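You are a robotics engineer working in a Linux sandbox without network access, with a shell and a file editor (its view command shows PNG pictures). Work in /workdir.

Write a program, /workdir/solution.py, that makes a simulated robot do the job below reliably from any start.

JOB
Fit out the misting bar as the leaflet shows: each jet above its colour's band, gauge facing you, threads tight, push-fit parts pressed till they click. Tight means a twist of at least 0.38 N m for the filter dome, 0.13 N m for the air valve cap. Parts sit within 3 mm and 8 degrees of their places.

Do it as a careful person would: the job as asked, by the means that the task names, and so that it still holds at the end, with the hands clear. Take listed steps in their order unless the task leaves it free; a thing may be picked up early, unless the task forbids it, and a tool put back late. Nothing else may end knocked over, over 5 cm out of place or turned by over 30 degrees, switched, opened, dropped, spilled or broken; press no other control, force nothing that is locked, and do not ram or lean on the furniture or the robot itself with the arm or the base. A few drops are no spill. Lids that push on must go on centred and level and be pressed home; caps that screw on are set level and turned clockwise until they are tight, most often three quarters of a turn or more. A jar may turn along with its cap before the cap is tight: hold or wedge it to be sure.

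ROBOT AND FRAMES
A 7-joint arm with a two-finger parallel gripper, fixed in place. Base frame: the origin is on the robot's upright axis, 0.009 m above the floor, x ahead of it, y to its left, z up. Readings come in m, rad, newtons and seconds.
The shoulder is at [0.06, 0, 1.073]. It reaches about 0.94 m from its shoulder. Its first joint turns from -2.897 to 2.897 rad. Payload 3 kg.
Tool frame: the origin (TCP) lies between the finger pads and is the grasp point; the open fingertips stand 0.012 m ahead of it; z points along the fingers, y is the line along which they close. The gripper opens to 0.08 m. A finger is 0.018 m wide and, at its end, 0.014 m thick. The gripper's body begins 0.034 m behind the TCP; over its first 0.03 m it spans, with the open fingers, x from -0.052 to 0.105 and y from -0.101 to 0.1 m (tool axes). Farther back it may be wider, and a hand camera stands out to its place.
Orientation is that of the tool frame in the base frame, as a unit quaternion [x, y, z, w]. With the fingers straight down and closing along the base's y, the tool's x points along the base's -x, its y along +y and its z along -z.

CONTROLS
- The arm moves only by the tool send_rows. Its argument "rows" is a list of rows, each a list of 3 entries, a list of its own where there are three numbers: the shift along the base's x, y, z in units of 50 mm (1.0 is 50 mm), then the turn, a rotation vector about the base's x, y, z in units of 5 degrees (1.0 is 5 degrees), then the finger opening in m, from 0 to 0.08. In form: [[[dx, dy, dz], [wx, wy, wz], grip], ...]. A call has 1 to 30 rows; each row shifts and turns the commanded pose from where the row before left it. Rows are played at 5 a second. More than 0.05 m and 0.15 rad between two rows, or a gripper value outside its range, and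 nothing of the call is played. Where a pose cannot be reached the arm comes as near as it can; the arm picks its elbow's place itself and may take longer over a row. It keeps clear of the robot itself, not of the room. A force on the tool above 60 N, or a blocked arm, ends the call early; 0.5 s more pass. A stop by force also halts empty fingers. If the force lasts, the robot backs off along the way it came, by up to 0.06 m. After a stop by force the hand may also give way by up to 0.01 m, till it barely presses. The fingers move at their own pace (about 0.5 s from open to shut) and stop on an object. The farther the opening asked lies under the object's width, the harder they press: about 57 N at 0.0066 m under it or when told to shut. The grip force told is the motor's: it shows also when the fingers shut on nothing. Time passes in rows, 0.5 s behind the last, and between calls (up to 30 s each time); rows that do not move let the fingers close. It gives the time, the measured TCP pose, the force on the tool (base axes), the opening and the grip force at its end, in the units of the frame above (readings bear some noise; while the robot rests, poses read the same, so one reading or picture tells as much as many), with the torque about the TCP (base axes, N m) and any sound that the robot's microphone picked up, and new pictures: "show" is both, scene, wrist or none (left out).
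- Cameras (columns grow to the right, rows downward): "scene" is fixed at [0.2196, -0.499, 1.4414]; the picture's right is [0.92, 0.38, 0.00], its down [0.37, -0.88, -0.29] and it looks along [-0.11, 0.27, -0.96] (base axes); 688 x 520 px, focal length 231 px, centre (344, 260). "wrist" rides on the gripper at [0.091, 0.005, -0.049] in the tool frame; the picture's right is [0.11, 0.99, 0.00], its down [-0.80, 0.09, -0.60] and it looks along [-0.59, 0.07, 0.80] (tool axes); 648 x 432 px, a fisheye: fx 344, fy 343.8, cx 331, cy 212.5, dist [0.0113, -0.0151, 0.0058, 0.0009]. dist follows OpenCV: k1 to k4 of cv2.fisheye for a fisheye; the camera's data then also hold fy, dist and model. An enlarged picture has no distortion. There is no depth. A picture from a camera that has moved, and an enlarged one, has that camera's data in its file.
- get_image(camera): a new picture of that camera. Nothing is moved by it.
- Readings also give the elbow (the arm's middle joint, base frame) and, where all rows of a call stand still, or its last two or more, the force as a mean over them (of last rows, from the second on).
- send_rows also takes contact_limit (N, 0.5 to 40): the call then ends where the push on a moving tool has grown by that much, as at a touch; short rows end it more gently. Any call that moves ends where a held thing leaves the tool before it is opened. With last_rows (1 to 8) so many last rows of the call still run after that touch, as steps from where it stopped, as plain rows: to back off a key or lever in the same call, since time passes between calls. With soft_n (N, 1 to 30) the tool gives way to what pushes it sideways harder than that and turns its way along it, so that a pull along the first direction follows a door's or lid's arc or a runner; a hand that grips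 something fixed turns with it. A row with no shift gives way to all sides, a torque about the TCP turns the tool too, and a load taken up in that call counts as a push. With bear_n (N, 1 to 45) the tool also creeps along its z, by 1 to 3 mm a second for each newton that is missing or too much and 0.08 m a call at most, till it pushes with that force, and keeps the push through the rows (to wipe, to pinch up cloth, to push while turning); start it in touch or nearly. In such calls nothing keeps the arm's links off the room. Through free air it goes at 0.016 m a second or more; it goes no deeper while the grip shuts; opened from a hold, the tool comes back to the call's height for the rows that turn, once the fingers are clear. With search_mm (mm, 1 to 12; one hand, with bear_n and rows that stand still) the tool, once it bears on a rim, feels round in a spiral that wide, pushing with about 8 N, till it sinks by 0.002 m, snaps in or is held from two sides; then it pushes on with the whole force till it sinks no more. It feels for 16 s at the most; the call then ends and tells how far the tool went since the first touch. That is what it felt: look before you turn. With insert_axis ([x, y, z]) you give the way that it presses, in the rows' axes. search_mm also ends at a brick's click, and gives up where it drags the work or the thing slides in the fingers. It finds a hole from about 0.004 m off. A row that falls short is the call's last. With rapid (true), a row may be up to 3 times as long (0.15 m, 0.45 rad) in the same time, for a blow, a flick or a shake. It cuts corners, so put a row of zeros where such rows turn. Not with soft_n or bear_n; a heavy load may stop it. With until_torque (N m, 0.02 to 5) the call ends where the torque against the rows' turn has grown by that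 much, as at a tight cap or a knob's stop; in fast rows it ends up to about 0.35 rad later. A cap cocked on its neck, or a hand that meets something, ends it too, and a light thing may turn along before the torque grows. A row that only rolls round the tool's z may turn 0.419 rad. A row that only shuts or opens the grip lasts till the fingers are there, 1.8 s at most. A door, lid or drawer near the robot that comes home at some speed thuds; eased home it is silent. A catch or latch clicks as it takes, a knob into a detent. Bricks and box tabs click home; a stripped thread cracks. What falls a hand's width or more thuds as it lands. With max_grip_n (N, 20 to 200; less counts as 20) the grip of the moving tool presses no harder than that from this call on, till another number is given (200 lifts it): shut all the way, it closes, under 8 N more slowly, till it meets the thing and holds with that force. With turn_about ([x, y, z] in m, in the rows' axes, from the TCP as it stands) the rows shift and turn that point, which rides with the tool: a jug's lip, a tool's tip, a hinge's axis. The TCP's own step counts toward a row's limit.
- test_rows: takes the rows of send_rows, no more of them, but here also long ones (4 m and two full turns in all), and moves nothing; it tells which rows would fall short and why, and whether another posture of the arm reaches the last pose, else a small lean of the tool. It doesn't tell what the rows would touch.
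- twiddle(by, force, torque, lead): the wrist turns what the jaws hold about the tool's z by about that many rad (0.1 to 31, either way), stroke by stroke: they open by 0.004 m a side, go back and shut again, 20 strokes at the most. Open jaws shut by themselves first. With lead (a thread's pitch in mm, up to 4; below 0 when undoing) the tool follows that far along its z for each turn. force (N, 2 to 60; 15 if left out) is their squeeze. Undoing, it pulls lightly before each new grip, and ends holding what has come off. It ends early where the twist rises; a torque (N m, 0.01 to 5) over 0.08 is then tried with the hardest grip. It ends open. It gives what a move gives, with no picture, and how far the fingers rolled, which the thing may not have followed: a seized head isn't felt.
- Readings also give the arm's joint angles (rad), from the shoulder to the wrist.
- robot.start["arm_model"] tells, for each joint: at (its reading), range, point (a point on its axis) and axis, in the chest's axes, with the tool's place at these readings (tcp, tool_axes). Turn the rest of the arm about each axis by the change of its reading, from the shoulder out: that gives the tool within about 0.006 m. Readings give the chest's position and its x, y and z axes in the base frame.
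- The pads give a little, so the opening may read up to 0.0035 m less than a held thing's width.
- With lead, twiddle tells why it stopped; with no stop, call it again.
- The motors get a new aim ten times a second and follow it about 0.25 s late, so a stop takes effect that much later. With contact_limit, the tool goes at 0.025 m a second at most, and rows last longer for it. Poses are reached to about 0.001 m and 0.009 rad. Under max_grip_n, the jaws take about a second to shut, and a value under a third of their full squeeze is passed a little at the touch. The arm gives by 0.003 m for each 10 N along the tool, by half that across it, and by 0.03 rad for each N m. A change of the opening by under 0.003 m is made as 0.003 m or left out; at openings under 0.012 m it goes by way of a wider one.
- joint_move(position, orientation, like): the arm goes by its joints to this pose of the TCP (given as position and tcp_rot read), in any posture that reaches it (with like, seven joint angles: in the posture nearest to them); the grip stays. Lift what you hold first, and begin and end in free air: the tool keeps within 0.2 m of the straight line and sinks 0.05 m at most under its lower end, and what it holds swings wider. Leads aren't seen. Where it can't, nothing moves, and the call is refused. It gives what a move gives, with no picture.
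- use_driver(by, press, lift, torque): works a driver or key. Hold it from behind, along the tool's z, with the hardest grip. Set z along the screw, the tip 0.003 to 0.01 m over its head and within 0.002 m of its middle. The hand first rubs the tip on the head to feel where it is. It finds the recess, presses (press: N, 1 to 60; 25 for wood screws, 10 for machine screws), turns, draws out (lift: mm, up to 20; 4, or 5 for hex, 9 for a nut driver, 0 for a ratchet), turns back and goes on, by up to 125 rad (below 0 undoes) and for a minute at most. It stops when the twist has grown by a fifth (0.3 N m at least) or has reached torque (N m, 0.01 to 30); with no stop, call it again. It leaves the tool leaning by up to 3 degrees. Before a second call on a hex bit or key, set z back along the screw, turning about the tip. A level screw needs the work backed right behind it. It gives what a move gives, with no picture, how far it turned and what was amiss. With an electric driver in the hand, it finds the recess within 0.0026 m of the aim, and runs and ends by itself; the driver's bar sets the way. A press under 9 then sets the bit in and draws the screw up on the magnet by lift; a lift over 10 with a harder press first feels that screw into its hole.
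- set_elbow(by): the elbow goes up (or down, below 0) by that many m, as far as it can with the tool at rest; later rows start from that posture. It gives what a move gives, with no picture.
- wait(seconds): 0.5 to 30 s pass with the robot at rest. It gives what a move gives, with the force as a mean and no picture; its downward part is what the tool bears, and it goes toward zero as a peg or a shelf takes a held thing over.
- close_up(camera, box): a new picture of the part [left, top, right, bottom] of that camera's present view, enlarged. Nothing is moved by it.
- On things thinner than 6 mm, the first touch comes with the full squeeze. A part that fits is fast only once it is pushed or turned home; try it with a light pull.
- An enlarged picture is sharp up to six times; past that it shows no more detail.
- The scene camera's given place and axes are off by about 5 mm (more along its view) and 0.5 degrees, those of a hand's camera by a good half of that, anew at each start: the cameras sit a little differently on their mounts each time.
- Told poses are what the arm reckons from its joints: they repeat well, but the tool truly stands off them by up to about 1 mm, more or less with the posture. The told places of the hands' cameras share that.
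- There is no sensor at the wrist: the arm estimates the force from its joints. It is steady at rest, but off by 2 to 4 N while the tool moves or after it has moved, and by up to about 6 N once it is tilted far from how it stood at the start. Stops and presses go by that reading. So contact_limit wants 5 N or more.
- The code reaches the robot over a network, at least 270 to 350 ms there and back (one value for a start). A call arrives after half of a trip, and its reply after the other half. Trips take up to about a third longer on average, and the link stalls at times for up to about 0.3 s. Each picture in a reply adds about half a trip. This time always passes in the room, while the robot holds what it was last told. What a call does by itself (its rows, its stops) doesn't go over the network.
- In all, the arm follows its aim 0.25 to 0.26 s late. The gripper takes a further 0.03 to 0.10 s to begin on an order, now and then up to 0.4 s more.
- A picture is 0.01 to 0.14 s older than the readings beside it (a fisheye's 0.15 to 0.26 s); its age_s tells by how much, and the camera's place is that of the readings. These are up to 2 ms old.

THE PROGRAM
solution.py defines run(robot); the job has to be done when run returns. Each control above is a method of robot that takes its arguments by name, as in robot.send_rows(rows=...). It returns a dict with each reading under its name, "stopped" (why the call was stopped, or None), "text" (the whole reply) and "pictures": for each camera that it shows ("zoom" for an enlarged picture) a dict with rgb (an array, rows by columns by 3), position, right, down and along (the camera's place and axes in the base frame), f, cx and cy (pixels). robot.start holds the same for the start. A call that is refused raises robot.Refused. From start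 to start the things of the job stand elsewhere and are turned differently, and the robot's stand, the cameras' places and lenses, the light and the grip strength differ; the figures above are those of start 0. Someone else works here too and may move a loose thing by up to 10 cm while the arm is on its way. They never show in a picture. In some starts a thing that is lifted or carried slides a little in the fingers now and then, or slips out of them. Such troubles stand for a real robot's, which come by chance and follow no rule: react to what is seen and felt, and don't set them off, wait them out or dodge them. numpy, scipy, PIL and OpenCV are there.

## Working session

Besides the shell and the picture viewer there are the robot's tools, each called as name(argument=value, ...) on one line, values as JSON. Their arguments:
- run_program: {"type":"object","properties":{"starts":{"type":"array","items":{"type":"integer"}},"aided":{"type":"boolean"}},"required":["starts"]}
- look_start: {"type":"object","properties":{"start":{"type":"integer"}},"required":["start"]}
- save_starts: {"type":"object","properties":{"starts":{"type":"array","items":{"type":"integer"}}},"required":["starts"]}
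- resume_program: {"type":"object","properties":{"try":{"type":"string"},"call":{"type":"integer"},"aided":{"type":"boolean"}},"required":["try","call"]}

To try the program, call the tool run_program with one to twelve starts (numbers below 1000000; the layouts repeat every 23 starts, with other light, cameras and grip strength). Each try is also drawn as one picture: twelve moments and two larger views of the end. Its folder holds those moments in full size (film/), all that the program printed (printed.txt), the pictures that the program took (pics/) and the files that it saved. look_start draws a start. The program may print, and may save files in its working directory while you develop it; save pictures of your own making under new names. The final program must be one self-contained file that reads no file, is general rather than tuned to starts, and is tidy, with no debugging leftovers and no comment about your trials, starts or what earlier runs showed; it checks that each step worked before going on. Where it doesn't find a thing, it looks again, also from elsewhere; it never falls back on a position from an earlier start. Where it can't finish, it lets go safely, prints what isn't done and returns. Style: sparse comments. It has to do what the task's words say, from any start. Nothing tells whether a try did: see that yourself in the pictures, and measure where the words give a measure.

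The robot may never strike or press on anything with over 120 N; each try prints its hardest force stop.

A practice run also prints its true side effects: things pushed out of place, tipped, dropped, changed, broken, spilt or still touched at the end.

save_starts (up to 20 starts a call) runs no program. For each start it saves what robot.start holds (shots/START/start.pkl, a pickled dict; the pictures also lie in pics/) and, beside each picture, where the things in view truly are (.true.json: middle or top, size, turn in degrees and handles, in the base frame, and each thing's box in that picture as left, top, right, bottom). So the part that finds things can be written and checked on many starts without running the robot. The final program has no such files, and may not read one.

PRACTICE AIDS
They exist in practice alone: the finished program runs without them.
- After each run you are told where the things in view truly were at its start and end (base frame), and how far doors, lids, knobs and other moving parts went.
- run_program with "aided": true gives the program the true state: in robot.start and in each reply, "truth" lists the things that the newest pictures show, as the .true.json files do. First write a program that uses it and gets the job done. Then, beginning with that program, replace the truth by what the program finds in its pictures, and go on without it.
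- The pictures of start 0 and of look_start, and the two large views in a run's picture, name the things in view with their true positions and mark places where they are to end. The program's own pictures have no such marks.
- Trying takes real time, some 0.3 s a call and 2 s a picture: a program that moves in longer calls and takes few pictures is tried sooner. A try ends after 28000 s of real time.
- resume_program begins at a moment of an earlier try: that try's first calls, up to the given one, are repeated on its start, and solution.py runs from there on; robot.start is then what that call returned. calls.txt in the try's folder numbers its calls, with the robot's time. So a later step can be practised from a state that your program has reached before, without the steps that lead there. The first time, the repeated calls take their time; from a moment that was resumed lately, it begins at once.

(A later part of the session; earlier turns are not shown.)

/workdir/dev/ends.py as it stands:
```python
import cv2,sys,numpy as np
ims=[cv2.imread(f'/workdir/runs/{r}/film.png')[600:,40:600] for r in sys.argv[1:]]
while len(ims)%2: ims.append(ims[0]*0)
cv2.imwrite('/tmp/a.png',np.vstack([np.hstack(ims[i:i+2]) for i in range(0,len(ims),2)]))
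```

View /tmp/e1.png

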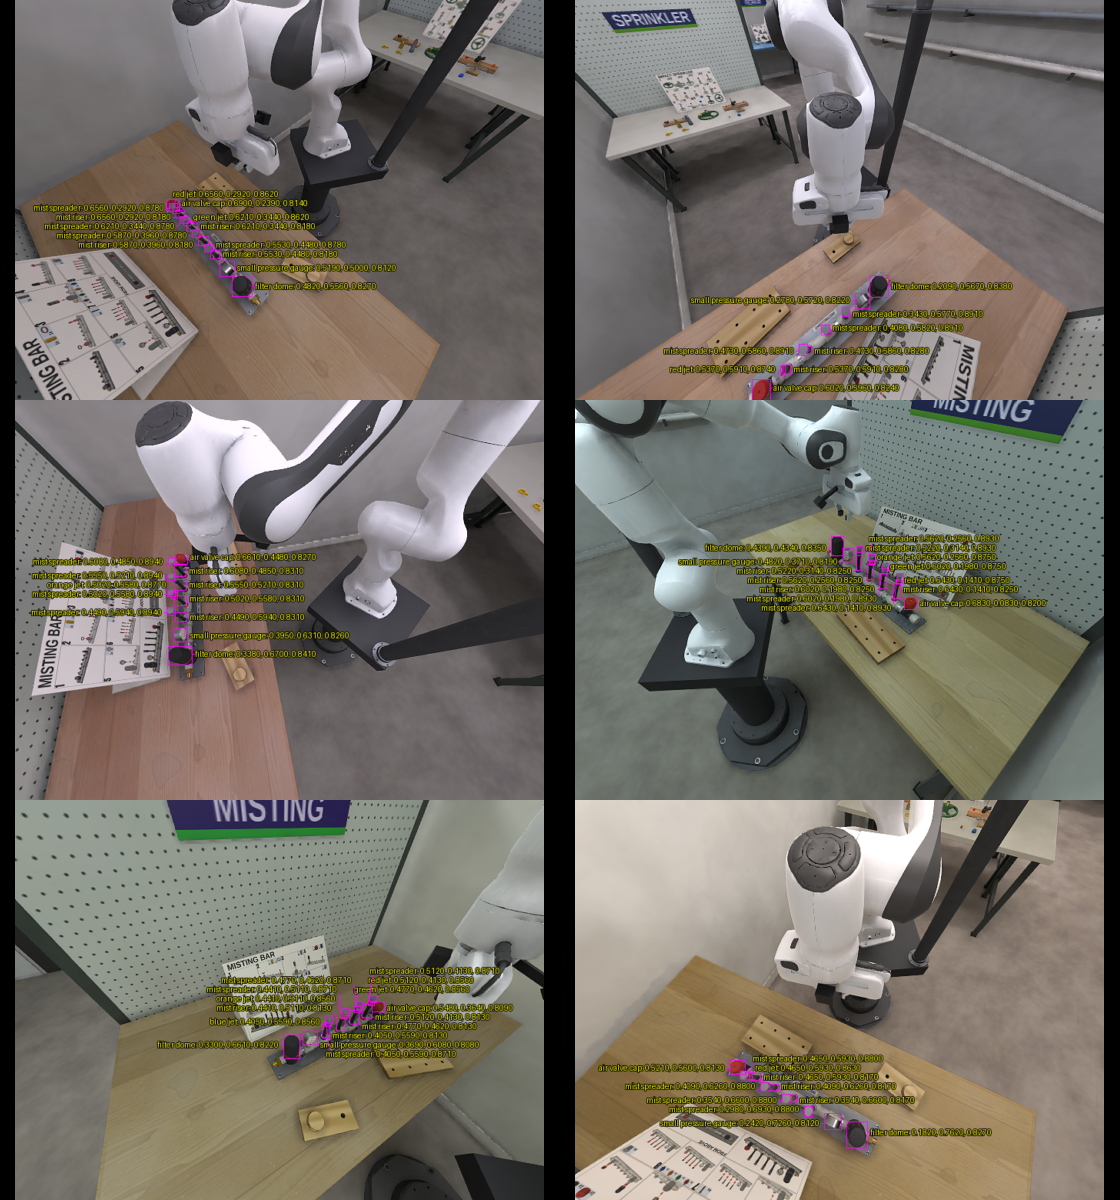

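View /tmp/e2.png

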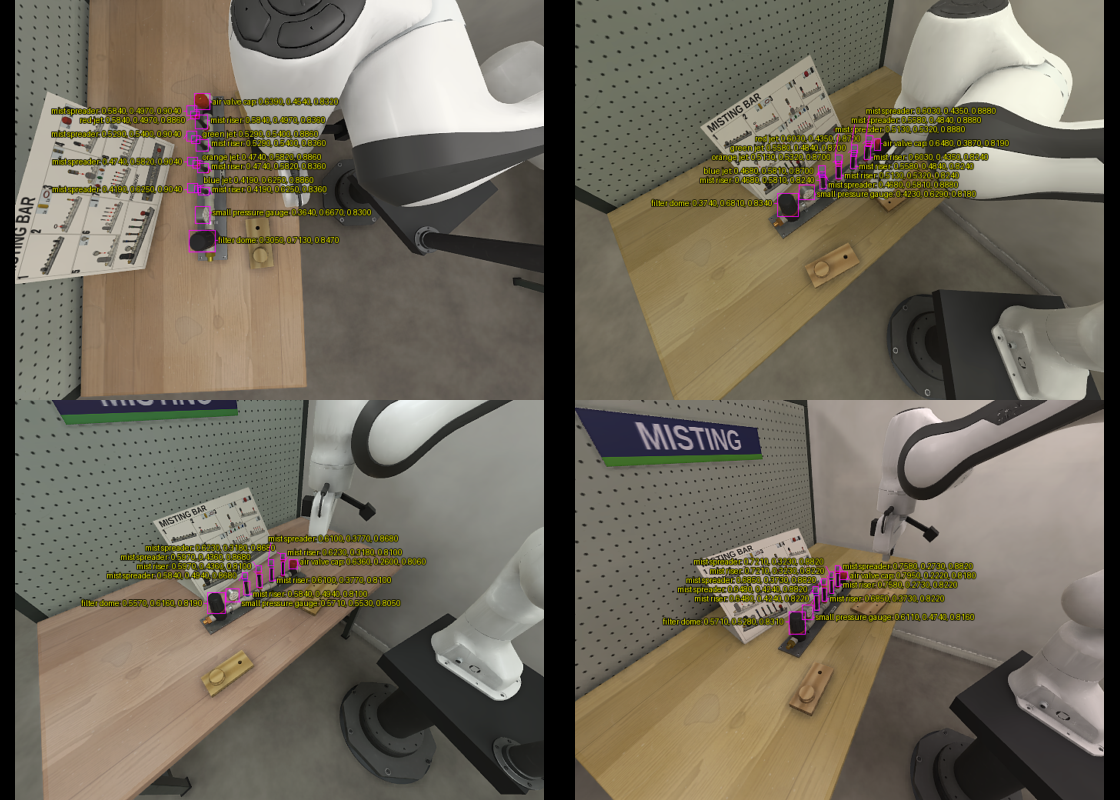

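run_program(starts=[380,381,382,383,384,385,386,387,388,389,390,391])

```text
start 380: the program ran to its end; ended at 1049 s after 478 calls; force stops 0; side effects: none; picture: runs/088_start380/film.png
truly, at the start (base frame, m): seal ring middle [0.113, 0.577, 0.756], turned 153.0 degrees; valve float middle [0.476, 0.386, 0.747], turned -47.0 degrees; mesh cartridge middle [0.071, 0.741, 0.759], turned -75.0 degrees; filter dome middle [0.264, 0.571, 0.754], turned -12.0 degrees; air valve cap middle [0.644, 0.347, 0.742], turned 114.0 degrees; small pressure gauge middle [0.13, 0.668, 0.741], turned 110.0 degrees; mist riser middle [0.359, 0.373, 0.773], turned -136.0 degrees; mist riser middle [0.404, 0.337, 0.773], turned 62.0 degrees; mist riser middle [0.449, 0.301, 0.773], turned 130.0 degrees; mist riser middle [0.494, 0.265, 0.773], turned 150.0 degrees; blue jet middle [0.366, 0.289, 0.752], turned 129.0 degrees; orange jet middle [0.219, 0.463, 0.738], turned 66.0 degrees; green jet middle [0.333, 0.469, 0.738], turned -27.0 degrees; red jet middle [0.55, 0.174, 0.738], turned 137.0 degrees; mist spreader middle [0.186, 0.42, 0.739], turned -58.0 degrees; mist spreader middle [0.303, 0.396, 0.739], turned 95.0 degrees
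truly, at the end (base frame, m): seal ring middle [0.278, 0.683, 0.788], turned 151.0 degrees; filter dome middle [0.279, 0.683, 0.821], turned 106.0 degrees; air valve cap middle [0.552, 0.42, 0.807], turned 12.0 degrees; small pressure gauge middle [0.327, 0.636, 0.806], turned -44.0 degrees; mist riser middle [0.372, 0.593, 0.811], turned -120.0 degrees; mist riser middle [0.417, 0.55, 0.811], turned 79.0 degrees; mist riser middle [0.462, 0.507, 0.811], turned 147.0 degrees; mist riser middle [0.507, 0.463, 0.811], turned 165.0 degrees; blue jet middle [0.372, 0.593, 0.856], turned 145.0 degrees; orange jet middle [0.417, 0.55, 0.856], turned -138.0 degrees; green jet middle [0.462, 0.507, 0.856], turned -119.0 degrees; red jet middle [0.507, 0.463, 0.856], turned -105.0 degrees; mist spreader middle [0.417, 0.55, 0.872], turned -72.0 degrees; mist spreader middle [0.462, 0.507, 0.872], turned 35.0 degrees; mist spreader middle [0.372, 0.593, 0.872], turned -38.0 degrees; mist spreader middle [0.507, 0.463, 0.872], turned -103.0 degrees
The misting bar is fitted out.

start 381: the program ran to its end; ended at 1476 s after 657 calls; force stops 0; side effects: none; picture: runs/088_start381/film.png
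truly, at the start (base frame, m): seal ring middle [0.264, 0.505, 0.773], turned 107.0 degrees; valve float middle [0.757, 0.006, 0.764], turned 123.0 degrees; mesh cartridge middle [0.44, 0.4, 0.776], turned -144.0 degrees; filter dome middle [0.358, 0.571, 0.771], turned -87.0 degrees; air valve cap middle [0.733, 0.098, 0.759], turned -41.0 degrees; small pressure gauge middle [0.304, 0.657, 0.757], turned -59.0 degrees; mist riser middle [0.487, 0.252, 0.79], turned 15.0 degrees; mist riser middle [0.534, 0.218, 0.79], turned -28.0 degrees; mist riser middle [0.582, 0.183, 0.79], turned -144.0 degrees; mist riser middle [0.63, 0.149, 0.79], turned -16.0 degrees; blue jet middle [0.589, 0.391, 0.763], turned -95.0 degrees; orange jet middle [0.336, 0.379, 0.755], turned -31.0 degrees; green jet middle [0.408, 0.233, 0.755], turned -3.0 degrees; red jet middle [0.452, 0.463, 0.755], turned 146.0 degrees; mist spreader middle [0.568, 0.283, 0.756], turned 76.0 degrees; mist spreader middle [0.715, 0.314, 0.764], turned -109.0 degrees
truly, at the end (base frame, m): seal ring middle [0.476, 0.595, 0.806], turned 84.0 degrees; filter dome middle [0.476, 0.595, 0.839], turned 102.0 degrees; air valve cap middle [0.696, 0.275, 0.826], turned 4.0 degrees; small pressure gauge middle [0.515, 0.538, 0.824], turned -55.0 degrees; mist riser middle [0.552, 0.485, 0.83], turned 20.0 degrees; mist riser middle [0.588, 0.433, 0.83], turned -8.0 degrees; mist riser middle [0.624, 0.38, 0.83], turned -125.0 degrees; mist riser middle [0.66, 0.327, 0.83], turned -10.0 degrees; blue jet middle [0.552, 0.485, 0.875], turned -11.0 degrees; orange jet middle [0.588, 0.433, 0.875], turned -110.0 degrees; green jet middle [0.624, 0.38, 0.875], turned -179.0 degrees; red jet middle [0.66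, 0.327, 0.875], turned -170.0 degrees; mist spreader middle [0.588, 0.433, 0.892], turned 66.0 degrees; mist spreader middle [0.624, 0.38, 0.892], turned 150.0 degrees; mist spreader middle [0.552, 0.485, 0.892], turned 159.0 degrees; mist spreader middle [0.66, 0.327, 0.892], turned 4.0 degrees
the blue jet has slipped out of the fingers
the dome is not where it was expected
The misting bar is fitted out.

start 382: the program ran to its end; ended at 1134 s after 519 calls; force stops 0; side effects: none; picture: runs/088_start382/film.png
truly, at the start (base frame, m): seal ring middle [0.342, 0.42, 0.773], turned 151.0 degrees; valve float middle [0.503, 0.191, 0.765], turned -164.0 degrees; mesh cartridge middle [0.752, -0.012, 0.776], turned -65.0 degrees; filter dome middle [0.487, 0.603, 0.771], turned -83.0 degrees; air valve cap middle [0.843, -0.025, 0.759], turned -36.0 degrees; small pressure gauge middle [0.331, 0.529, 0.758], turned 125.0 degrees; mist riser middle [0.636, 0.191, 0.79], turned 68.0 degrees; mist riser middle [0.669, 0.145, 0.79], turned -146.0 degrees; mist riser middle [0.701, 0.099, 0.79], turned 54.0 degrees; mist riser middle [0.734, 0.053, 0.79], turned -157.0 degrees; blue jet middle [0.64, -0.063, 0.756], turned -92.0 degrees; mist spreader middle [0.581, 0.294, 0.756], turned 4.0 degrees; mist spreader middle [0.513, 0.274, 0.756], turned -4.0 degrees; mist spreader middle [0.45, 0.126, 0.756], turned -56.0 degrees; mist spreader middle [0.344, 0.611, 0.756], turned 110.0 degrees
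truly, at the end (base frame, m): seal ring middle [0.534, 0.503, 0.804], turned 165.0 degrees; filter dome middle [0.534, 0.503, 0.837], turned 101.0 degrees; air valve cap middle [0.745, 0.194, 0.824], turned -135.0 degrees; small pressure gauge middle [0.571, 0.448, 0.822], turned -55.0 degrees; mist riser middle [0.606, 0.397, 0.828], turned 88.0 degrees; mist riser middle [0.64, 0.346, 0.828], turned -141.0 degrees; mist riser middle [0.675, 0.296, 0.828], turned 74.0 degrees; mist riser middle [0.71, 0.245, 0.828], turned -136.0 degrees; blue jet middle [0.606, 0.397, 0.871], turned -160.0 degrees; orange jet middle [0.64, 0.346, 0.871], turned -102.0 degrees; green jet middle [0.675, 0.296, 0.871], turned -131.0 degrees; red jet middle [0.71, 0.245, 0.871], turned -162.0 degrees; mist spreader middle [0.675, 0.296, 0.887], turned 9.0 degrees; mist spreader middle [0.606, 0.397, 0.887], turned 3.0 degrees; mist spreader middle [0.64, 0.346, 0.887], turned -54.0 degrees; mist spreader middle [0.71, 0.245, 0.887], turned 69.0 degrees
the orange jet sits askew in the fingers
The misting bar is fitted out.

start 383: the program ran to its end; ended at 1241 s after 535 calls; force stops 0; side effects: none; picture: runs/088_start383/film.png
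truly, at the start (base frame, m): seal ring middle [0.131, 0.633, 0.77], turned -60.0 degrees; valve float middle [0.546, 0.187, 0.76], turned -89.0 degrees; mesh cartridge middle [0.292, 0.666, 0.773], turned -6.0 degrees; filter dome middle [0.217, 0.807, 0.768], turned -156.0 degrees; air valve cap middle [0.631, 0.358, 0.763], turned -109.0 degrees; small pressure gauge middle [0.75, 0.269, 0.753], turned 88.0 degrees; mist riser middle [0.452, 0.425, 0.787], turned 157.0 degrees; mist riser middle [0.493, 0.381, 0.787], turned 168.0 degrees; mist riser middle [0.535, 0.338, 0.787], turned -77.0 degrees; mist riser middle [0.577, 0.294, 0.787], turned -167.0 degrees; blue jet middle [0.448, 0.528, 0.751], turned -110.0 degrees; orange jet middle [0.378, 0.311, 0.751], turned 168.0 degrees; green jet middle [0.598, 0.149, 0.751], turned 88.0 degrees; red jet middle [0.567, 0.382, 0.751], turned -23.0 degrees; mist spreader middle [0.33, 0.424, 0.752], turned 87.0 degrees; mist spreader middle [0.388, 0.487, 0.752], turned -139.0 degrees
truly, at the end (base frame, m): seal ring middle [0.373, 0.708, 0.803], turned -80.0 degrees; filter dome middle [0.373, 0.708, 0.837], turned -60.0 degrees; air valve cap middle [0.634, 0.409, 0.823], turned 34.0 degrees; small pressure gauge middle [0.419, 0.655, 0.822], turned -49.0 degrees; mist riser middle [0.462, 0.606, 0.827], turned 168.0 degrees; mist riser middle [0.505, 0.556, 0.827], turned 179.0 degrees; mist riser middle [0.548, 0.507, 0.827], turned -65.0 degrees; mist riser middle [0.591, 0.458, 0.827], turned -157.0 degrees; blue jet middle [0.462, 0.606, 0.874], turned -90.0 degrees; orange jet middle [0.505, 0.556, 0.874], turned -158.0 degrees; green jet middle [0.548, 0.507, 0.874], turned -139.0 degrees; red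 jet middle [0.591, 0.458, 0.874], turned 156.0 degrees; mist spreader middle [0.505, 0.556, 0.891], turned 83.0 degrees; mist spreader middle [0.462, 0.606, 0.891], turned -143.0 degrees; mist spreader middle [0.548, 0.507, 0.891], turned -151.0 degrees; mist spreader middle [0.591, 0.458, 0.891], turned -41.0 degrees
The misting bar is fitted out.

start 384: the program ran to its end; ended at 1224 s after 538 calls; force stops 0; side effects: none; picture: runs/088_start384/film.png
truly, at the start (base frame, m): seal ring middle [0.049, 0.551, 0.76], turned 144.0 degrees; valve float middle [0.515, 0.274, 0.75], turned 56.0 degrees; mesh cartridge middle [0.141, 0.703, 0.763], turned -57.0 degrees; filter dome middle [-0.049, 0.629, 0.758], turned 36.0 degrees; air valve cap middle [0.591, 0.12, 0.744], turned -120.0 degrees; small pressure gauge middle [0.307, 0.472, 0.742], turned 0.0 degrees; mist riser middle [0.332, 0.371, 0.779], turned -76.0 degrees; mist riser middle [0.379, 0.326, 0.779], turned -77.0 degrees; mist riser middle [0.425, 0.281, 0.779], turned -156.0 degrees; mist riser middle [0.472, 0.235, 0.779], turned -141.0 degrees; blue jet middle [0.354, 0.163, 0.74], turned 112.0 degrees; orange jet middle [0.253, 0.261, 0.74], turned 30.0 degrees; green jet middle [0.501, 0.179, 0.74], turned 20.0 degrees; red jet middle [0.155, 0.604, 0.74], turned -120.0 degrees; mist spreader middle [0.185, 0.442, 0.74], turned 65.0 degrees; mist spreader middle [0.259, 0.517, 0.74], turned 5.0 degrees
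truly, at the end (base frame, m): seal ring middle [0.244, 0.677, 0.795], turned 127.0 degrees; filter dome middle [0.244, 0.676, 0.833], turned 12.0 degrees; air valve cap middle [0.525, 0.356, 0.817], turned -47.0 degrees; small pressure gauge middle [0.294, 0.62, 0.816], turned -49.0 degrees; mist riser middle [0.34, 0.567, 0.822], turned -64.0 degrees; mist riser middle [0.386, 0.514, 0.822], turned -65.0 degrees; mist riser middle [0.432, 0.461, 0.822], turned -146.0 degrees; mist riser middle [0.479, 0.408, 0.822], turned -130.0 degrees; blue jet middle [0.34, 0.567, 0.872], turned -94.0 degrees; orange jet middle [0.386, 0.514, 0.872], turned -148.0 degrees; green jet middle [0.432, 0.461, 0.872], turned 173.0 degrees; red jet middle [0.479, 0.408, 0.872], turned -76.0 degrees; mist spreader middle [0.34, 0.567, 0.89], turned 62.0 degrees; mist spreader middle [0.386, 0.514, 0.89], turned 53.0 degrees; mist spreader middle [0.432, 0.461, 0.89], turned -112.0 degrees; mist spreader middle [0.479, 0.408, 0.89], turned 83.0 degrees
the green jet has slipped out of the fingers
The misting bar is fitted out.

start 385: the program ran to its end; ended at 1213 s after 528 calls; force stops 0; side effects: none; picture: runs/088_start385/film.png
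truly, at the start (base frame, m): seal ring middle [0.264, 0.557, 0.767], turned -67.0 degrees; valve float middle [0.825, 0.009, 0.758], turned -58.0 degrees; mesh cartridge middle [0.442, 0.387, 0.771], turned -173.0 degrees; filter dome middle [0.412, 0.54, 0.765], turned 88.0 degrees; air valve cap middle [0.763, 0.173, 0.752], turned -144.0 degrees; small pressure gauge middle [0.447, 0.777, 0.75], turned 3.0 degrees; mist riser middle [0.53, 0.325, 0.786], turned 21.0 degrees; mist riser middle [0.57, 0.275, 0.786], turned 179.0 degrees; mist riser middle [0.609, 0.225, 0.786], turned -72.0 degrees; mist riser middle [0.648, 0.176, 0.786], turned -115.0 degrees; blue jet middle [0.64, 0.263, 0.748], turned -173.0 degrees; orange jet middle [0.52, 0.117, 0.748], turned -176.0 degrees; green jet middle [0.602, 0.397, 0.756], turned -170.0 degrees; red jet middle [0.488, 0.437, 0.748], turned 15.0 degrees; mist spreader middle [0.279, 0.412, 0.749], turned -140.0 degrees; mist spreader middle [0.156, 0.647, 0.749], turned -53.0 degrees
truly, at the end (base frame, m): seal ring middle [0.447, 0.629, 0.802], turned -68.0 degrees; filter dome middle [0.447, 0.629, 0.839], turned -110.0 degrees; air valve cap middle [0.717, 0.31, 0.824], turned 175.0 degrees; small pressure gauge middle [0.495, 0.573, 0.823], turned -49.0 degrees; mist riser middle [0.539, 0.52, 0.828], turned 31.0 degrees; mist riser middle [0.584, 0.468, 0.828], turned -170.0 degrees; mist riser middle [0.628, 0.415, 0.828], turned -63.0 degrees; mist riser middle [0.673, 0.363, 0.828], turned -89.0 degrees; blue jet middle [0.539, 0.52, 0.877], turned -174.0 degrees; orange jet middle [0.584, 0.468, 0.877], turned -90.0 degrees; green jet middle [0.628, 0.415, 0.877], turned -154.0 degrees; red jet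 middle [0.673, 0.363, 0.877], turned -155.0 degrees; mist spreader middle [0.628, 0.415, 0.895], turned -158.0 degrees; mist spreader middle [0.673, 0.363, 0.895], turned -104.0 degrees; mist spreader middle [0.539, 0.52, 0.895], turned 174.0 degrees; mist spreader middle [0.584, 0.468, 0.895], turned 72.0 degrees
The misting bar is fitted out.

start 386: the program ran to its end; ended at 1143 s after 529 calls; force stops 0; side effects: none; picture: runs/088_start386/film.png
truly, at the start (base frame, m): seal ring middle [0.163, 0.592, 0.765], turned -41.0 degrees; valve float middle [0.4, 0.44, 0.757], turned -34.0 degrees; mesh cartridge middle [0.364, 0.522, 0.768], turned 170.0 degrees; filter dome middle [0.23, 0.712, 0.763], turned 5.0 degrees; air valve cap middle [0.811, 0.373, 0.751], turned 27.0 degrees; small pressure gauge middle [0.309, 0.778, 0.75], turned -127.0 degrees; mist riser middle [0.432, 0.38, 0.781], turned -102.0 degrees; mist riser middle [0.48, 0.35, 0.781], turned -164.0 degrees; mist riser middle [0.528, 0.321, 0.781], turned 131.0 degrees; mist riser middle [0.576, 0.292, 0.781], turned -86.0 degrees; blue jet middle [0.528, 0.148, 0.748], turned -97.0 degrees; orange jet middle [0.286, 0.409, 0.748], turned 74.0 degrees; green jet middle [0.686, 0.238, 0.748], turned 129.0 degrees; red jet middle [0.689, 0.317, 0.748], turned -139.0 degrees; mist spreader middle [0.261, 0.462, 0.748], turned 165.0 degrees; mist spreader middle [0.445, 0.471, 0.748], turned -95.0 degrees
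truly, at the end (base frame, m): seal ring middle [0.368, 0.653, 0.796], turned -15.0 degrees; filter dome middle [0.368, 0.653, 0.828], turned -112.0 degrees; air valve cap middle [0.634, 0.397, 0.815], turned 13.0 degrees; small pressure gauge middle [0.415, 0.608, 0.814], turned -44.0 degrees; mist riser middle [0.459, 0.566, 0.819], turned -86.0 degrees; mist riser middle [0.502, 0.523, 0.819], turned -163.0 degrees; mist riser middle [0.546, 0.481, 0.819], turned 159.0 degrees; mist riser middle [0.59, 0.439, 0.819], turned -70.0 degrees; blue jet middle [0.459, 0.566, 0.862], turned -119.0 degrees; orange jet middle [0.502, 0.523, 0.862], turned -149.0 degrees; green jet middle [0.546, 0.481, 0.862], turned 177.0 degrees; red jet middle [0.59, 0.439, 0.862], turned -69.0 degrees; mist spreader middle [0.546, 0.481, 0.878], turned 151.0 degrees; mist spreader middle [0.59, 0.439, 0.878], turned -79.0 degrees; mist spreader middle [0.502, 0.523, 0.878], turned -9.0 degrees; mist spreader middle [0.459, 0.566, 0.878], turned 122.0 degrees
the gauge is not where it was expected
The misting bar is fitted out.

start 387: the program ran to its end; ended at 1121 s after 509 calls; force stops 0; side effects: none; picture: runs/088_start387/film.png
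truly, at the start (base frame, m): seal ring middle [0.239, 0.639, 0.77], turned -49.0 degrees; valve float middle [0.675, 0.134, 0.762], turned 23.0 degrees; mesh cartridge middle [0.211, 0.78, 0.773], turned -55.0 degrees; filter dome middle [0.341, 0.623, 0.769], turned -166.0 degrees; air valve cap middle [0.771, 0.168, 0.757], turned -147.0 degrees; small pressure gauge middle [0.306, 0.727, 0.755], turned -15.0 degrees; mist riser middle [0.457, 0.361, 0.787], turned -142.0 degrees; mist riser middle [0.503, 0.329, 0.787], turned -13.0 degrees; mist riser middle [0.55, 0.297, 0.787], turned 30.0 degrees; mist riser middle [0.596, 0.266, 0.787], turned 130.0 degrees; blue jet middle [0.448, 0.528, 0.753], turned -25.0 degrees; orange jet middle [0.374, 0.357, 0.753], turned -137.0 degrees; green jet middle [0.395, 0.451, 0.753], turned 44.0 degrees; red jet middle [0.75, 0.28, 0.753], turned -11.0 degrees; mist spreader middle [0.385, 0.567, 0.754], turned -128.0 degrees; mist spreader middle [0.244, 0.76, 0.754], turned -29.0 degrees
truly, at the end (base frame, m): seal ring middle [0.434, 0.673, 0.801], turned -51.0 degrees; filter dome middle [0.434, 0.674, 0.834], turned -57.0 degrees; air valve cap middle [0.661, 0.381, 0.821], turned 175.0 degrees; small pressure gauge middle [0.474, 0.622, 0.819], turned -52.0 degrees; mist riser middle [0.512, 0.574, 0.824], turned -135.0 degrees; mist riser middle [0.549, 0.526, 0.824], turned -5.0 degrees; mist riser middle [0.587, 0.477, 0.824], turned 38.0 degrees; mist riser middle [0.624, 0.429, 0.824], turned 138.0 degrees; blue jet middle [0.512, 0.574, 0.868], turned -123.0 degrees; orange jet middle [0.549, 0.526, 0.868], turned -128.0 degrees; green jet middle [0.587, 0.477, 0.868], turned -107.0 degrees; red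 jet middle [0.624, 0.429, 0.868], turned -124.0 degrees; mist spreader middle [0.512, 0.574, 0.883], turned -150.0 degrees; mist spreader middle [0.587, 0.477, 0.883], turned -65.0 degrees; mist spreader middle [0.549, 0.526, 0.883], turned -133.0 degrees; mist spreader middle [0.624, 0.429, 0.883], turned 57.0 degrees
The misting bar is fitted out.

start 388: the program ran to its end; ended at 1168 s after 498 calls; force stops 0; side effects: none; picture: runs/088_start388/film.png
truly, at the start (base frame, m): seal ring middle [0.157, 0.702, 0.764], turned 148.0 degrees; valve float middle [0.151, 0.576, 0.756], turned -6.0 degrees; mesh cartridge middle [0.828, 0.222, 0.767], turned 80.0 degrees; filter dome middle [0.317, 0.417, 0.762], turned 16.0 degrees; air valve cap middle [0.826, 0.308, 0.75], turned -29.0 degrees; small pressure gauge middle [0.449, 0.389, 0.749], turned -167.0 degrees; mist riser middle [0.532, 0.382, 0.781], turned -20.0 degrees; mist riser middle [0.582, 0.356, 0.781], turned 114.0 degrees; mist riser middle [0.632, 0.33, 0.781], turned 121.0 degrees; mist riser middle [0.682, 0.303, 0.781], turned -20.0 degrees; blue jet middle [0.75, 0.324, 0.747], turned -145.0 degrees; orange jet middle [0.521, 0.456, 0.747], turned 105.0 degrees; green jet middle [0.378, 0.34, 0.747], turned 45.0 degrees; red jet middle [0.218, 0.461, 0.747], turned -4.0 degrees; mist spreader middle [0.482, 0.495, 0.747], turned 23.0 degrees; mist spreader middle [0.522, 0.251, 0.747], turned 83.0 degrees
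truly, at the end (base frame, m): seal ring middle [0.4, 0.646, 0.795], turned 146.0 degrees; filter dome middle [0.399, 0.646, 0.828], turned 27.0 degrees; air valve cap middle [0.677, 0.397, 0.815], turned -126.0 degrees; small pressure gauge middle [0.449, 0.602, 0.813], turned -42.0 degrees; mist riser middle [0.494, 0.561, 0.818], turned -3.0 degrees; mist riser middle [0.54, 0.52, 0.818], turned 131.0 degrees; mist riser middle [0.585, 0.479, 0.818], turned 123.0 degrees; mist riser middle [0.631, 0.438, 0.818], turned -18.0 degrees; blue jet middle [0.494, 0.561, 0.862], turned -131.0 degrees; orange jet middle [0.54, 0.52, 0.862], turned -143.0 degrees; green jet middle [0.585, 0.479, 0.862], turned -165.0 degrees; red jet middle [0.631, 0.438, 0.862], turned -147.0 degrees; mist spreader middle [0.631, 0.438, 0.878], turned 26.0 degrees; mist spreader middle [0.54, 0.52, 0.878], turned 101.0 degrees; mist spreader middle [0.494, 0.561, 0.878], turned -130.0 degrees; mist spreader middle [0.585, 0.479, 0.878], turned 116.0 degrees
the gauge is not where it was expected
the orange jet sits askew in the fingers
The misting bar is fitted out.

start 389: the program ran to its end; ended at 1282 s after 571 calls; force stops 0; side effects: none; picture: runs/088_start389/film.png
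truly, at the start (base frame, m): seal ring middle [0.219, 0.625, 0.766], turned -48.0 degrees; valve float middle [0.496, 0.236, 0.757], turned -174.0 degrees; mesh cartridge middle [0.357, 0.434, 0.768], turned 165.0 degrees; filter dome middle [0.334, 0.815, 0.764], turned 91.0 degrees; air valve cap middle [0.699, 0.214, 0.752], turned -64.0 degrees; small pressure gauge middle [0.26, 0.702, 0.75], turned 27.0 degrees; mist riser middle [0.505, 0.401, 0.782], turned -48.0 degrees; mist riser middle [0.543, 0.359, 0.782], turned -48.0 degrees; mist riser middle [0.581, 0.317, 0.782], turned -48.0 degrees; mist riser middle [0.619, 0.275, 0.782], turned -48.0 degrees; blue jet middle [0.74, 0.276, 0.748], turned 97.0 degrees; orange jet middle [0.653, 0.313, 0.748], turned -16.0 degrees; green jet middle [0.761, 0.222, 0.748], turned 128.0 degrees; red jet middle [0.588, 0.599, 0.748], turned -68.0 degrees; mist spreader middle [0.394, 0.615, 0.749], turned -122.0 degrees; mist spreader middle [0.335, 0.506, 0.749], turned 37.0 degrees
truly, at the end (base frame, m): seal ring middle [0.425, 0.687, 0.797], turned -54.0 degrees; filter dome middle [0.426, 0.687, 0.829], turned 74.0 degrees; air valve cap middle [0.678, 0.411, 0.816], turned -119.0 degrees; small pressure gauge middle [0.47, 0.638, 0.815], turned -47.0 degrees; mist riser middle [0.512, 0.593, 0.82], turned -35.0 degrees; mist riser middle [0.553, 0.547, 0.82], turned -35.0 degrees; mist riser middle [0.595, 0.502, 0.82], turned -35.0 degrees; mist riser middle [0.636, 0.457, 0.82], turned -35.0 degrees; blue jet middle [0.512, 0.593, 0.864], turned -123.0 degrees; orange jet middle [0.553, 0.547, 0.864], turned -140.0 degrees; green jet middle [0.595, 0.502, 0.864], turned -104.0 degrees; red jet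 middle [0.636, 0.457, 0.864], turned -74.0 degrees; mist spreader middle [0.595, 0.502, 0.88], turned -140.0 degrees; mist spreader middle [0.553, 0.547, 0.88], turned 36.0 degrees; mist spreader middle [0.636, 0.457, 0.88], turned -126.0 degrees; mist spreader middle [0.512, 0.593, 0.88], turned -17.0 degrees
there is no room to grip the spreader
The misting bar is fitted out.

start 390: the program ran to its end; ended at 1399 s after 609 calls; force stops 0; side effects: none; picture: runs/088_start390/film.png
truly, at the start (base frame, m): seal ring middle [0.191, 0.573, 0.768], turned -39.0 degrees; valve float middle [0.596, 0.145, 0.759], turned -130.0 degrees; mesh cartridge middle [0.306, 0.688, 0.771], turned -124.0 degrees; filter dome middle [0.316, 0.821, 0.766], turned -13.0 degrees; air valve cap middle [0.655, 0.127, 0.753], turned 141.0 degrees; small pressure gauge middle [0.433, 0.541, 0.755], turned -62.0 degrees; mist riser middle [0.489, 0.398, 0.787], turned 156.0 degrees; mist riser middle [0.535, 0.355, 0.787], turned -54.0 degrees; mist riser middle [0.582, 0.311, 0.787], turned 116.0 degrees; mist riser middle [0.628, 0.267, 0.787], turned -137.0 degrees; blue jet middle [0.507, 0.433, 0.749], turned 112.0 degrees; orange jet middle [0.649, 0.332, 0.749], turned -174.0 degrees; green jet middle [0.488, 0.226, 0.749], turned 104.0 degrees; red jet middle [0.539, 0.4, 0.748], turned 23.0 degrees; mist spreader middle [0.312, 0.62, 0.749], turned 22.0 degrees; mist spreader middle [0.182, 0.496, 0.749], turned 88.0 degrees
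truly, at the end (base frame, m): seal ring middle [0.414, 0.648, 0.803], turned -54.0 degrees; filter dome middle [0.414, 0.648, 0.84], turned -40.0 degrees; air valve cap middle [0.716, 0.356, 0.825], turned -153.0 degrees; small pressure gauge middle [0.468, 0.596, 0.823], turned -44.0 degrees; mist riser middle [0.517, 0.548, 0.829], turned 158.0 degrees; mist riser middle [0.567, 0.5, 0.829], turned -38.0 degrees; mist riser middle [0.616, 0.452, 0.829], turned 117.0 degrees; mist riser middle [0.666, 0.404, 0.829], turned -136.0 degrees; blue jet middle [0.517, 0.548, 0.878], turned -145.0 degrees; orange jet middle [0.567, 0.5, 0.878], turned -146.0 degrees; green jet middle [0.616, 0.452, 0.878], turned -79.0 degrees; red jet middle [0.666, 0.404, 0.878], turned 20.0 degrees; mist spreader middle [0.666, 0.404, 0.896], turned 38.0 degrees; mist spreader middle [0.567, 0.5, 0.896], turned 74.0 degrees; mist spreader middle [0.517, 0.548, 0.896], turned 83.0 degrees; mist spreader middle [0.616, 0.452, 0.896], turned -114.0 degrees
the blue jet sits askew in the fingers
The misting bar is fitted out.

start 391: the program ran to its end; ended at 1667 s after 644 calls; force stops 0; side effects: none; picture: runs/088_start391/film.png
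truly, at the start (base frame, m): seal ring middle [0.713, -0.156, 0.759], turned -145.0 degrees; valve float middle [0.642, -0.097, 0.75], turned -32.0 degrees; mesh cartridge middle [0.363, -0.66, 0.762], turned 76.0 degrees; filter dome middle [0.546, -0.337, 0.757], turned 113.0 degrees; air valve cap middle [0.309, -0.766, 0.744], turned -134.0 degrees; small pressure gauge middle [0.602, -0.261, 0.765], turned -2.0 degrees; mist riser middle [0.484, -0.48, 0.778], turned 50.0 degrees; mist riser middle [0.43, -0.512, 0.778], turned -162.0 degrees; mist riser middle [0.375, -0.545, 0.778], turned 144.0 degrees; mist riser middle [0.321, -0.577, 0.778], turned 145.0 degrees; blue jet middle [0.205, -0.612, 0.74], turned -54.0 degrees; orange jet middle [0.39, -0.334, 0.74], turned 43.0 degrees; green jet middle [0.554, -0.686, 0.74], turned -119.0 degrees; red jet middle [0.591, -0.58, 0.74], turned -75.0 degrees; mist spreader middle [0.496, -0.232, 0.74], turned 120.0 degrees; mist spreader middle [0.553, -0.137, 0.74], turned 151.0 degrees
truly, at the end (base frame, m): seal ring middle [0.736, -0.322, 0.794], turned -145.0 degrees; filter dome middle [0.736, -0.322, 0.83], turned -53.0 degrees; air valve cap middle [0.46, -0.635, 0.816], turned -12.0 degrees; small pressure gauge middle [0.687, -0.378, 0.814], turned -131.0 degrees; mist riser middle [0.641, -0.429, 0.82], turned 54.0 degrees; mist riser middle [0.596, -0.48, 0.82], turned -143.0 degrees; mist riser middle [0.551, -0.532, 0.82], turned 148.0 degrees; mist riser middle [0.505, -0.583, 0.82], turned 163.0 degrees; blue jet middle [0.641, -0.429, 0.869], turned 138.0 degrees; orange jet middle [0.596, -0.48, 0.869], turned 138.0 degrees; green jet middle [0.551, -0.532, 0.869], turned -142.0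 degrees; red jet middle [0.505, -0.583, 0.869], turned 111.0 degrees; mist spreader middle [0.596, -0.48, 0.886], turned 109.0 degrees; mist spreader middle [0.551, -0.532, 0.886], turned 110.0 degrees; mist spreader middle [0.641, -0.429, 0.886], turned -153.0 degrees; mist spreader middle [0.505, -0.583, 0.886], turned -13.0 degrees
the gauge is not to be found
the gauge is not to be found
The misting bar is fitted out.
```

```bash
cd /workdir && python dev/ends.py 088_start380 088_start381 088_start382 088_start383 088_start384 088_start385 && cp /tmp/a.png /tmp/e1.png && python dev/ends.py 088_start386 088_start387 088_start388 088_start389 088_start390 088_start391 && cp /tmp/a.png /tmp/e2.png; grep -c twiddle runs/088_*/calls.txt; for d in runs/087_* runs/088_*; do echo "== $d"; cat $d/printed.txt 2>/dev/null | grep -v '^truly' | head; done; md5sum solution.py runs/088_start391/solution.py; wc solution.py; grep -n "open(\|np.load\|pickle\|imread\|imwrite\|truth" solution.py; grep -n '#' solution.py | head -60
```

```text
runs/088_start380/calls.txt:2
runs/088_start381/calls.txt:2
runs/088_start382/calls.txt:2
runs/088_start383/calls.txt:2
runs/088_start384/calls.txt:2
runs/088_start385/calls.txt:2
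runs/088_start386/calls.txt:2
runs/088_start387/calls.txt:2
runs/088_start388/calls.txt:2
runs/088_start389/calls.txt:2
runs/088_start390/calls.txt:2
runs/088_start391/calls.txt:2
== runs/087_start368
the green jet has slipped out of the fingers
the red jet sits askew in the fingers
== runs/087_start369
The misting bar is fitted out.
== runs/087_start370
the ring has slipped out of the fingers
The misting bar is fitted out.
== runs/087_start371
the gauge is not where it was expected
The misting bar is fitted out.
== runs/087_start372
the red jet has slipped out of the fingers
the float is not where it was expected
there is no room to grip the float
there is no room to grip the float
there is no room to grip the float
there is no room to grip the float
there is no room to grip the float
there is no room to grip the float
there is no room to grip the float
there is no room to grip the float
== runs/087_start373
The misting bar is fitted out.
== runs/087_start374
The misting bar is fitted out.
== runs/087_start375
The misting bar is fitted out.
== runs/087_start376
The misting bar is fitted out.
== runs/087_start377
The misting bar is fitted out.
== runs/087_start378
the red jet has slipped out of the fingers
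The misting bar is fitted out.
== runs/087_start379
the cap is not where it was expected
the green jet has slipped out of the fingers
The misting bar is fitted out.
== runs/088_start380
The misting bar is fitted out.
== runs/088_start381
the blue jet has slipped out of the fingers
the dome is not where it was expected
The misting bar is fitted out.
== runs/088_start382
the orange jet sits askew in the fingers
The misting bar is fitted out.
== runs/088_start383
The misting bar is fitted out.
== runs/088_start384
the green jet has slipped out of the fingers
The misting bar is fitted out.
== runs/088_start385
The misting bar is fitted out.
== runs/088_start386
the gauge is not where it was expected
The misting bar is fitted out.
== runs/088_start387
The misting bar is fitted out.
== runs/088_start388
the gauge is not where it was expected
the orange jet sits askew in the fingers
The misting bar is fitted out.
== runs/088_start389
there is no room to grip the spreader
The misting bar is fitted out.
== runs/088_start390
the blue jet sits askew in the fingers
The misting bar is fitted out.
== runs/088_start391
the gauge is not to be found
the gauge is not to be found
The misting bar is fitted out.
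bc0161da4015c2d73a1b6e90268d59b0  solution.py
bc0161da4015c2d73a1b6e90268d59b0  runs/088_start391/solution.py
  2196  14432 115775 solution.py
17:# ---------------------------------------------------------------- geometry
186:# ---------------------------------------------------------------- pictures
414:# ---------------------------------------------------------------- the hand, the bar and the parts
435:# Heights in mm: where a part is gripped, how much higher will do, how deep it sits; the grip force in N.
588:# ---------------------------------------------------------------- what is on the bench
744:        if part.kind == "gauge" and stem.sum() > 15:  # its mirror sides make weak edges, so the brass stem counts too
758:        if part.kind == "ring" and part.handled:  # it may hang askew on its peg or on the bar
765:        if part.kind == "gauge":  # on its rim and the end of its stem
812:        if part.kind == "gauge" and abs(pose.R[2, 1]) > 0.9:  # its mirror rim hardly shows, so try it dead flat too
889:        if part.kind == "spreader":  # grey on grey makes no patch
893:        if part.kind == "riser":  # they stand in a row
1045:# ---------------------------------------------------------------- the arm
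1166:            elif "left the tool" in stopped:  # the next look at the fingers tells whether it is really gone
1244:# ---------------------------------------------------------------- planning
1304:# A way to grip: the hand's rotation, the height on the part in mm, whether the part can be fitted from that hold,
1305:# and by what share of the jaws' spare travel the hand stands aside, so that one finger sweeps the part in.
1389:            if proper or part.kind in RODS:  # the jaws square and centre it as they shut
1484:        if abs(axes[0][2]) < 0.7 and part.kind != "gauge":  # a lying part may be rolled till the fingers are level
1604:# ---------------------------------------------------------------- the job
1611:# In N m: the peak twist that ends the running down and the mean twist that counts as tight; the grip for that in N.
1623:    # ---- getting about
1682:    # ---- finding things
1780:    # ---- handling
1861:        # a quick release would set it rolling
1990:        way = -UP - 0.18 * heading(arm.bearing(arm.tool.p))  # a loaded arm gives outward as well as upward
2016:            if side is off and ring.pose.axis[2] < 0.99:  # it is wedged askew, so one pad eases its low side up
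2060:            if part.efforts and slot.rise(part.pose) > 2 * SEATED:  # the thread has not taken
```

View /tmp/e1.png

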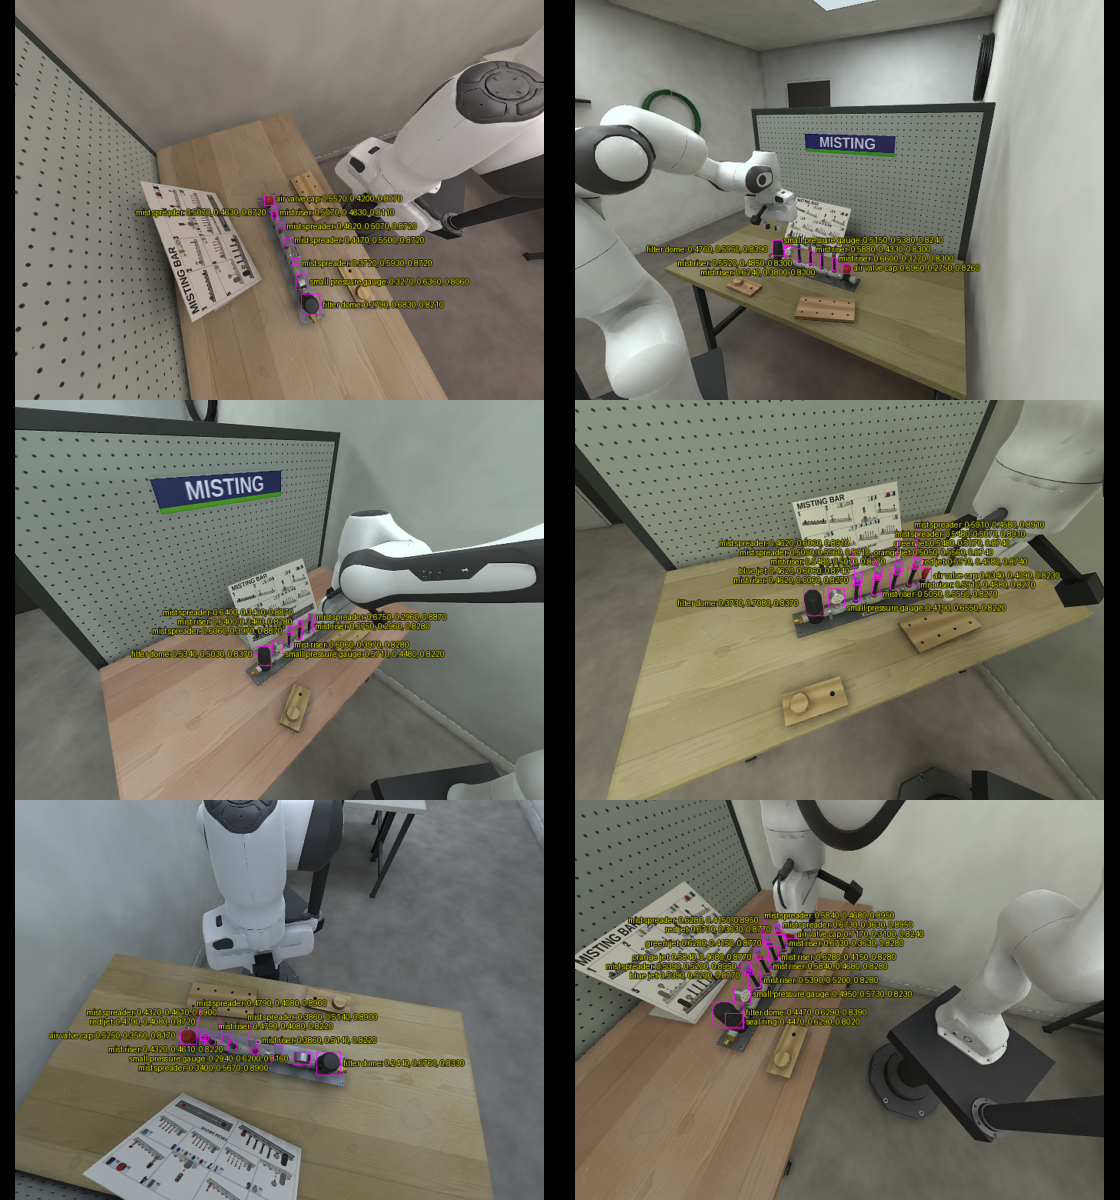

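View /tmp/e2.png

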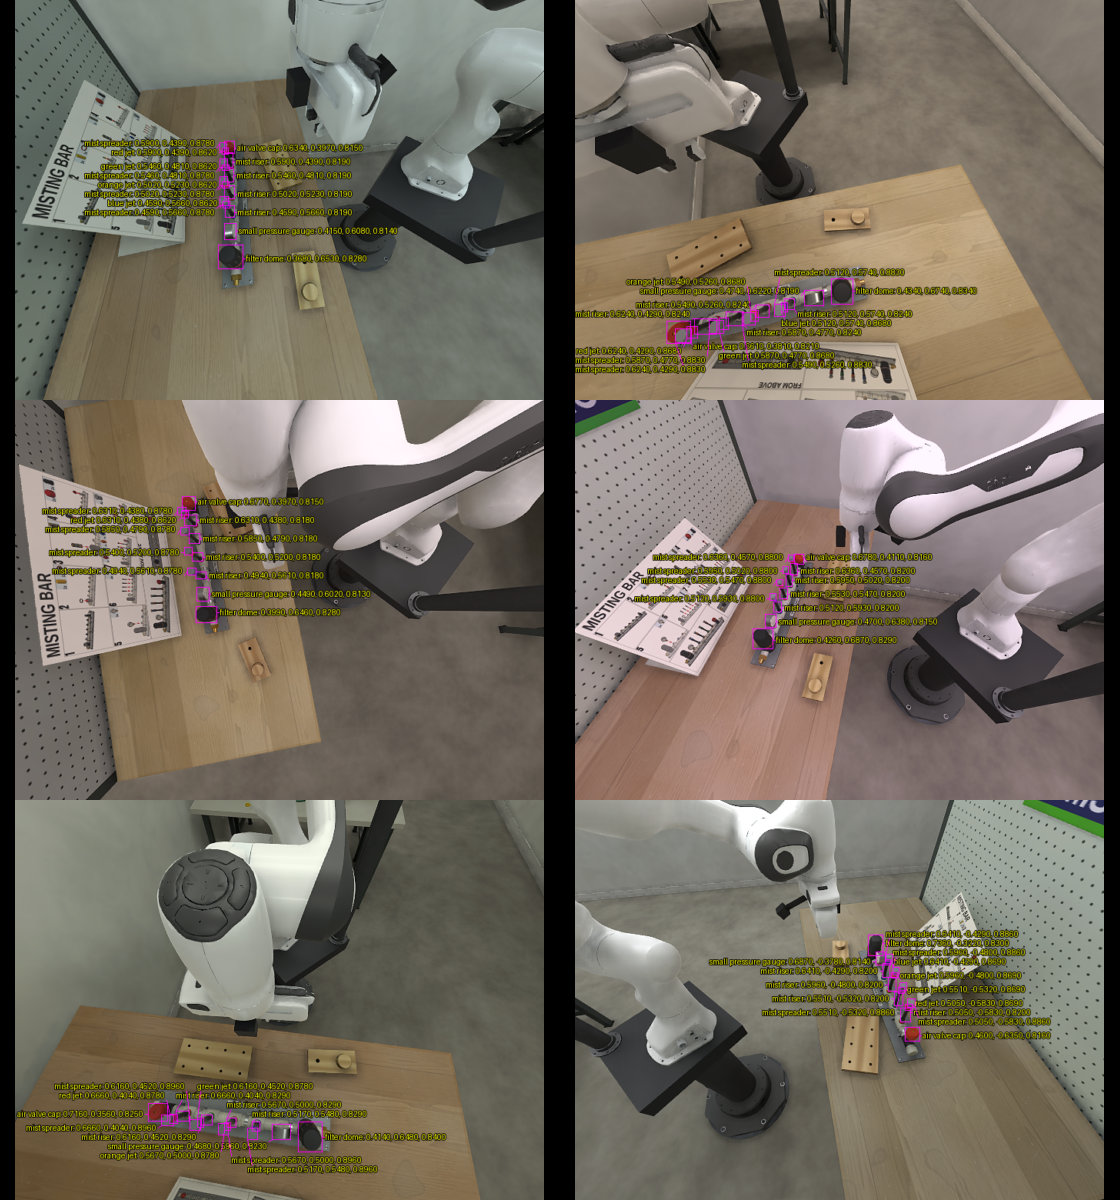

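```bash
cd /workdir && for s in 368 372; do echo "== $s"; ls -la runs/087_start$s; ls runs/087_start$s/pics | wc -l; ls runs/087_start$s/pics | tail -8; ls runs/087_start$s/film 2>/dev/null; cat runs/087_start$s/printed.txt; done; df -h /workdir /tmp
```

```text
== 368
total 164
drwxr-xr-x   4 agent agent   4096 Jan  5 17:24 .
drwxr-xr-x 292 agent agent  12288 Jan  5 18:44 ..
drwxr-xr-x   2 agent agent  20480 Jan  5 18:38 .link
drwxr-xr-x   2 agent agent   4096 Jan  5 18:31 pics
-rw-r--r--   1 agent agent     83 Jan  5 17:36 printed.txt
-rw-r--r--   1 agent agent 115775 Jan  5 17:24 solution.py
118
272_zoom.json
272_zoom.png
278_zoom.json
278_zoom.png
279_zoom.json
279_zoom.png
288_zoom.json
288_zoom.png
the green jet has slipped out of the fingers
the red jet sits askew in the fingers
== 372
total 152
drwxr-xr-x   4 agent agent   4096 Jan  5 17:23 .
drwxr-xr-x 292 agent agent  12288 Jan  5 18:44 ..
drwxr-xr-x   2 agent agent  12288 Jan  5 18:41 .link
drwxr-xr-x   2 agent agent   4096 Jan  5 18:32 pics
-rw-r--r--   1 agent agent    362 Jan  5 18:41 printed.txt
-rw-r--r--   1 agent agent 115775 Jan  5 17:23 solution.py
98
139_zoom.json
139_zoom.png
142_zoom.json
142_zoom.png
149_zoom.json
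149_zoom.png
156_zoom.json
156_zoom.png
the red jet has slipped out of the fingers
the float is not where it was expected
there is no room to grip the float
there is no room to grip the float
there is no room to grip the float
there is no room to grip the float
there is no room to grip the float
there is no room to grip the float
there is no room to grip the float
there is no room to grip the float
Filesystem      Size  Used Avail Use% Mounted on
/dev/vda        252G   19G   63G  23% /
/dev/vda        252G   19G   63G  23% /
```

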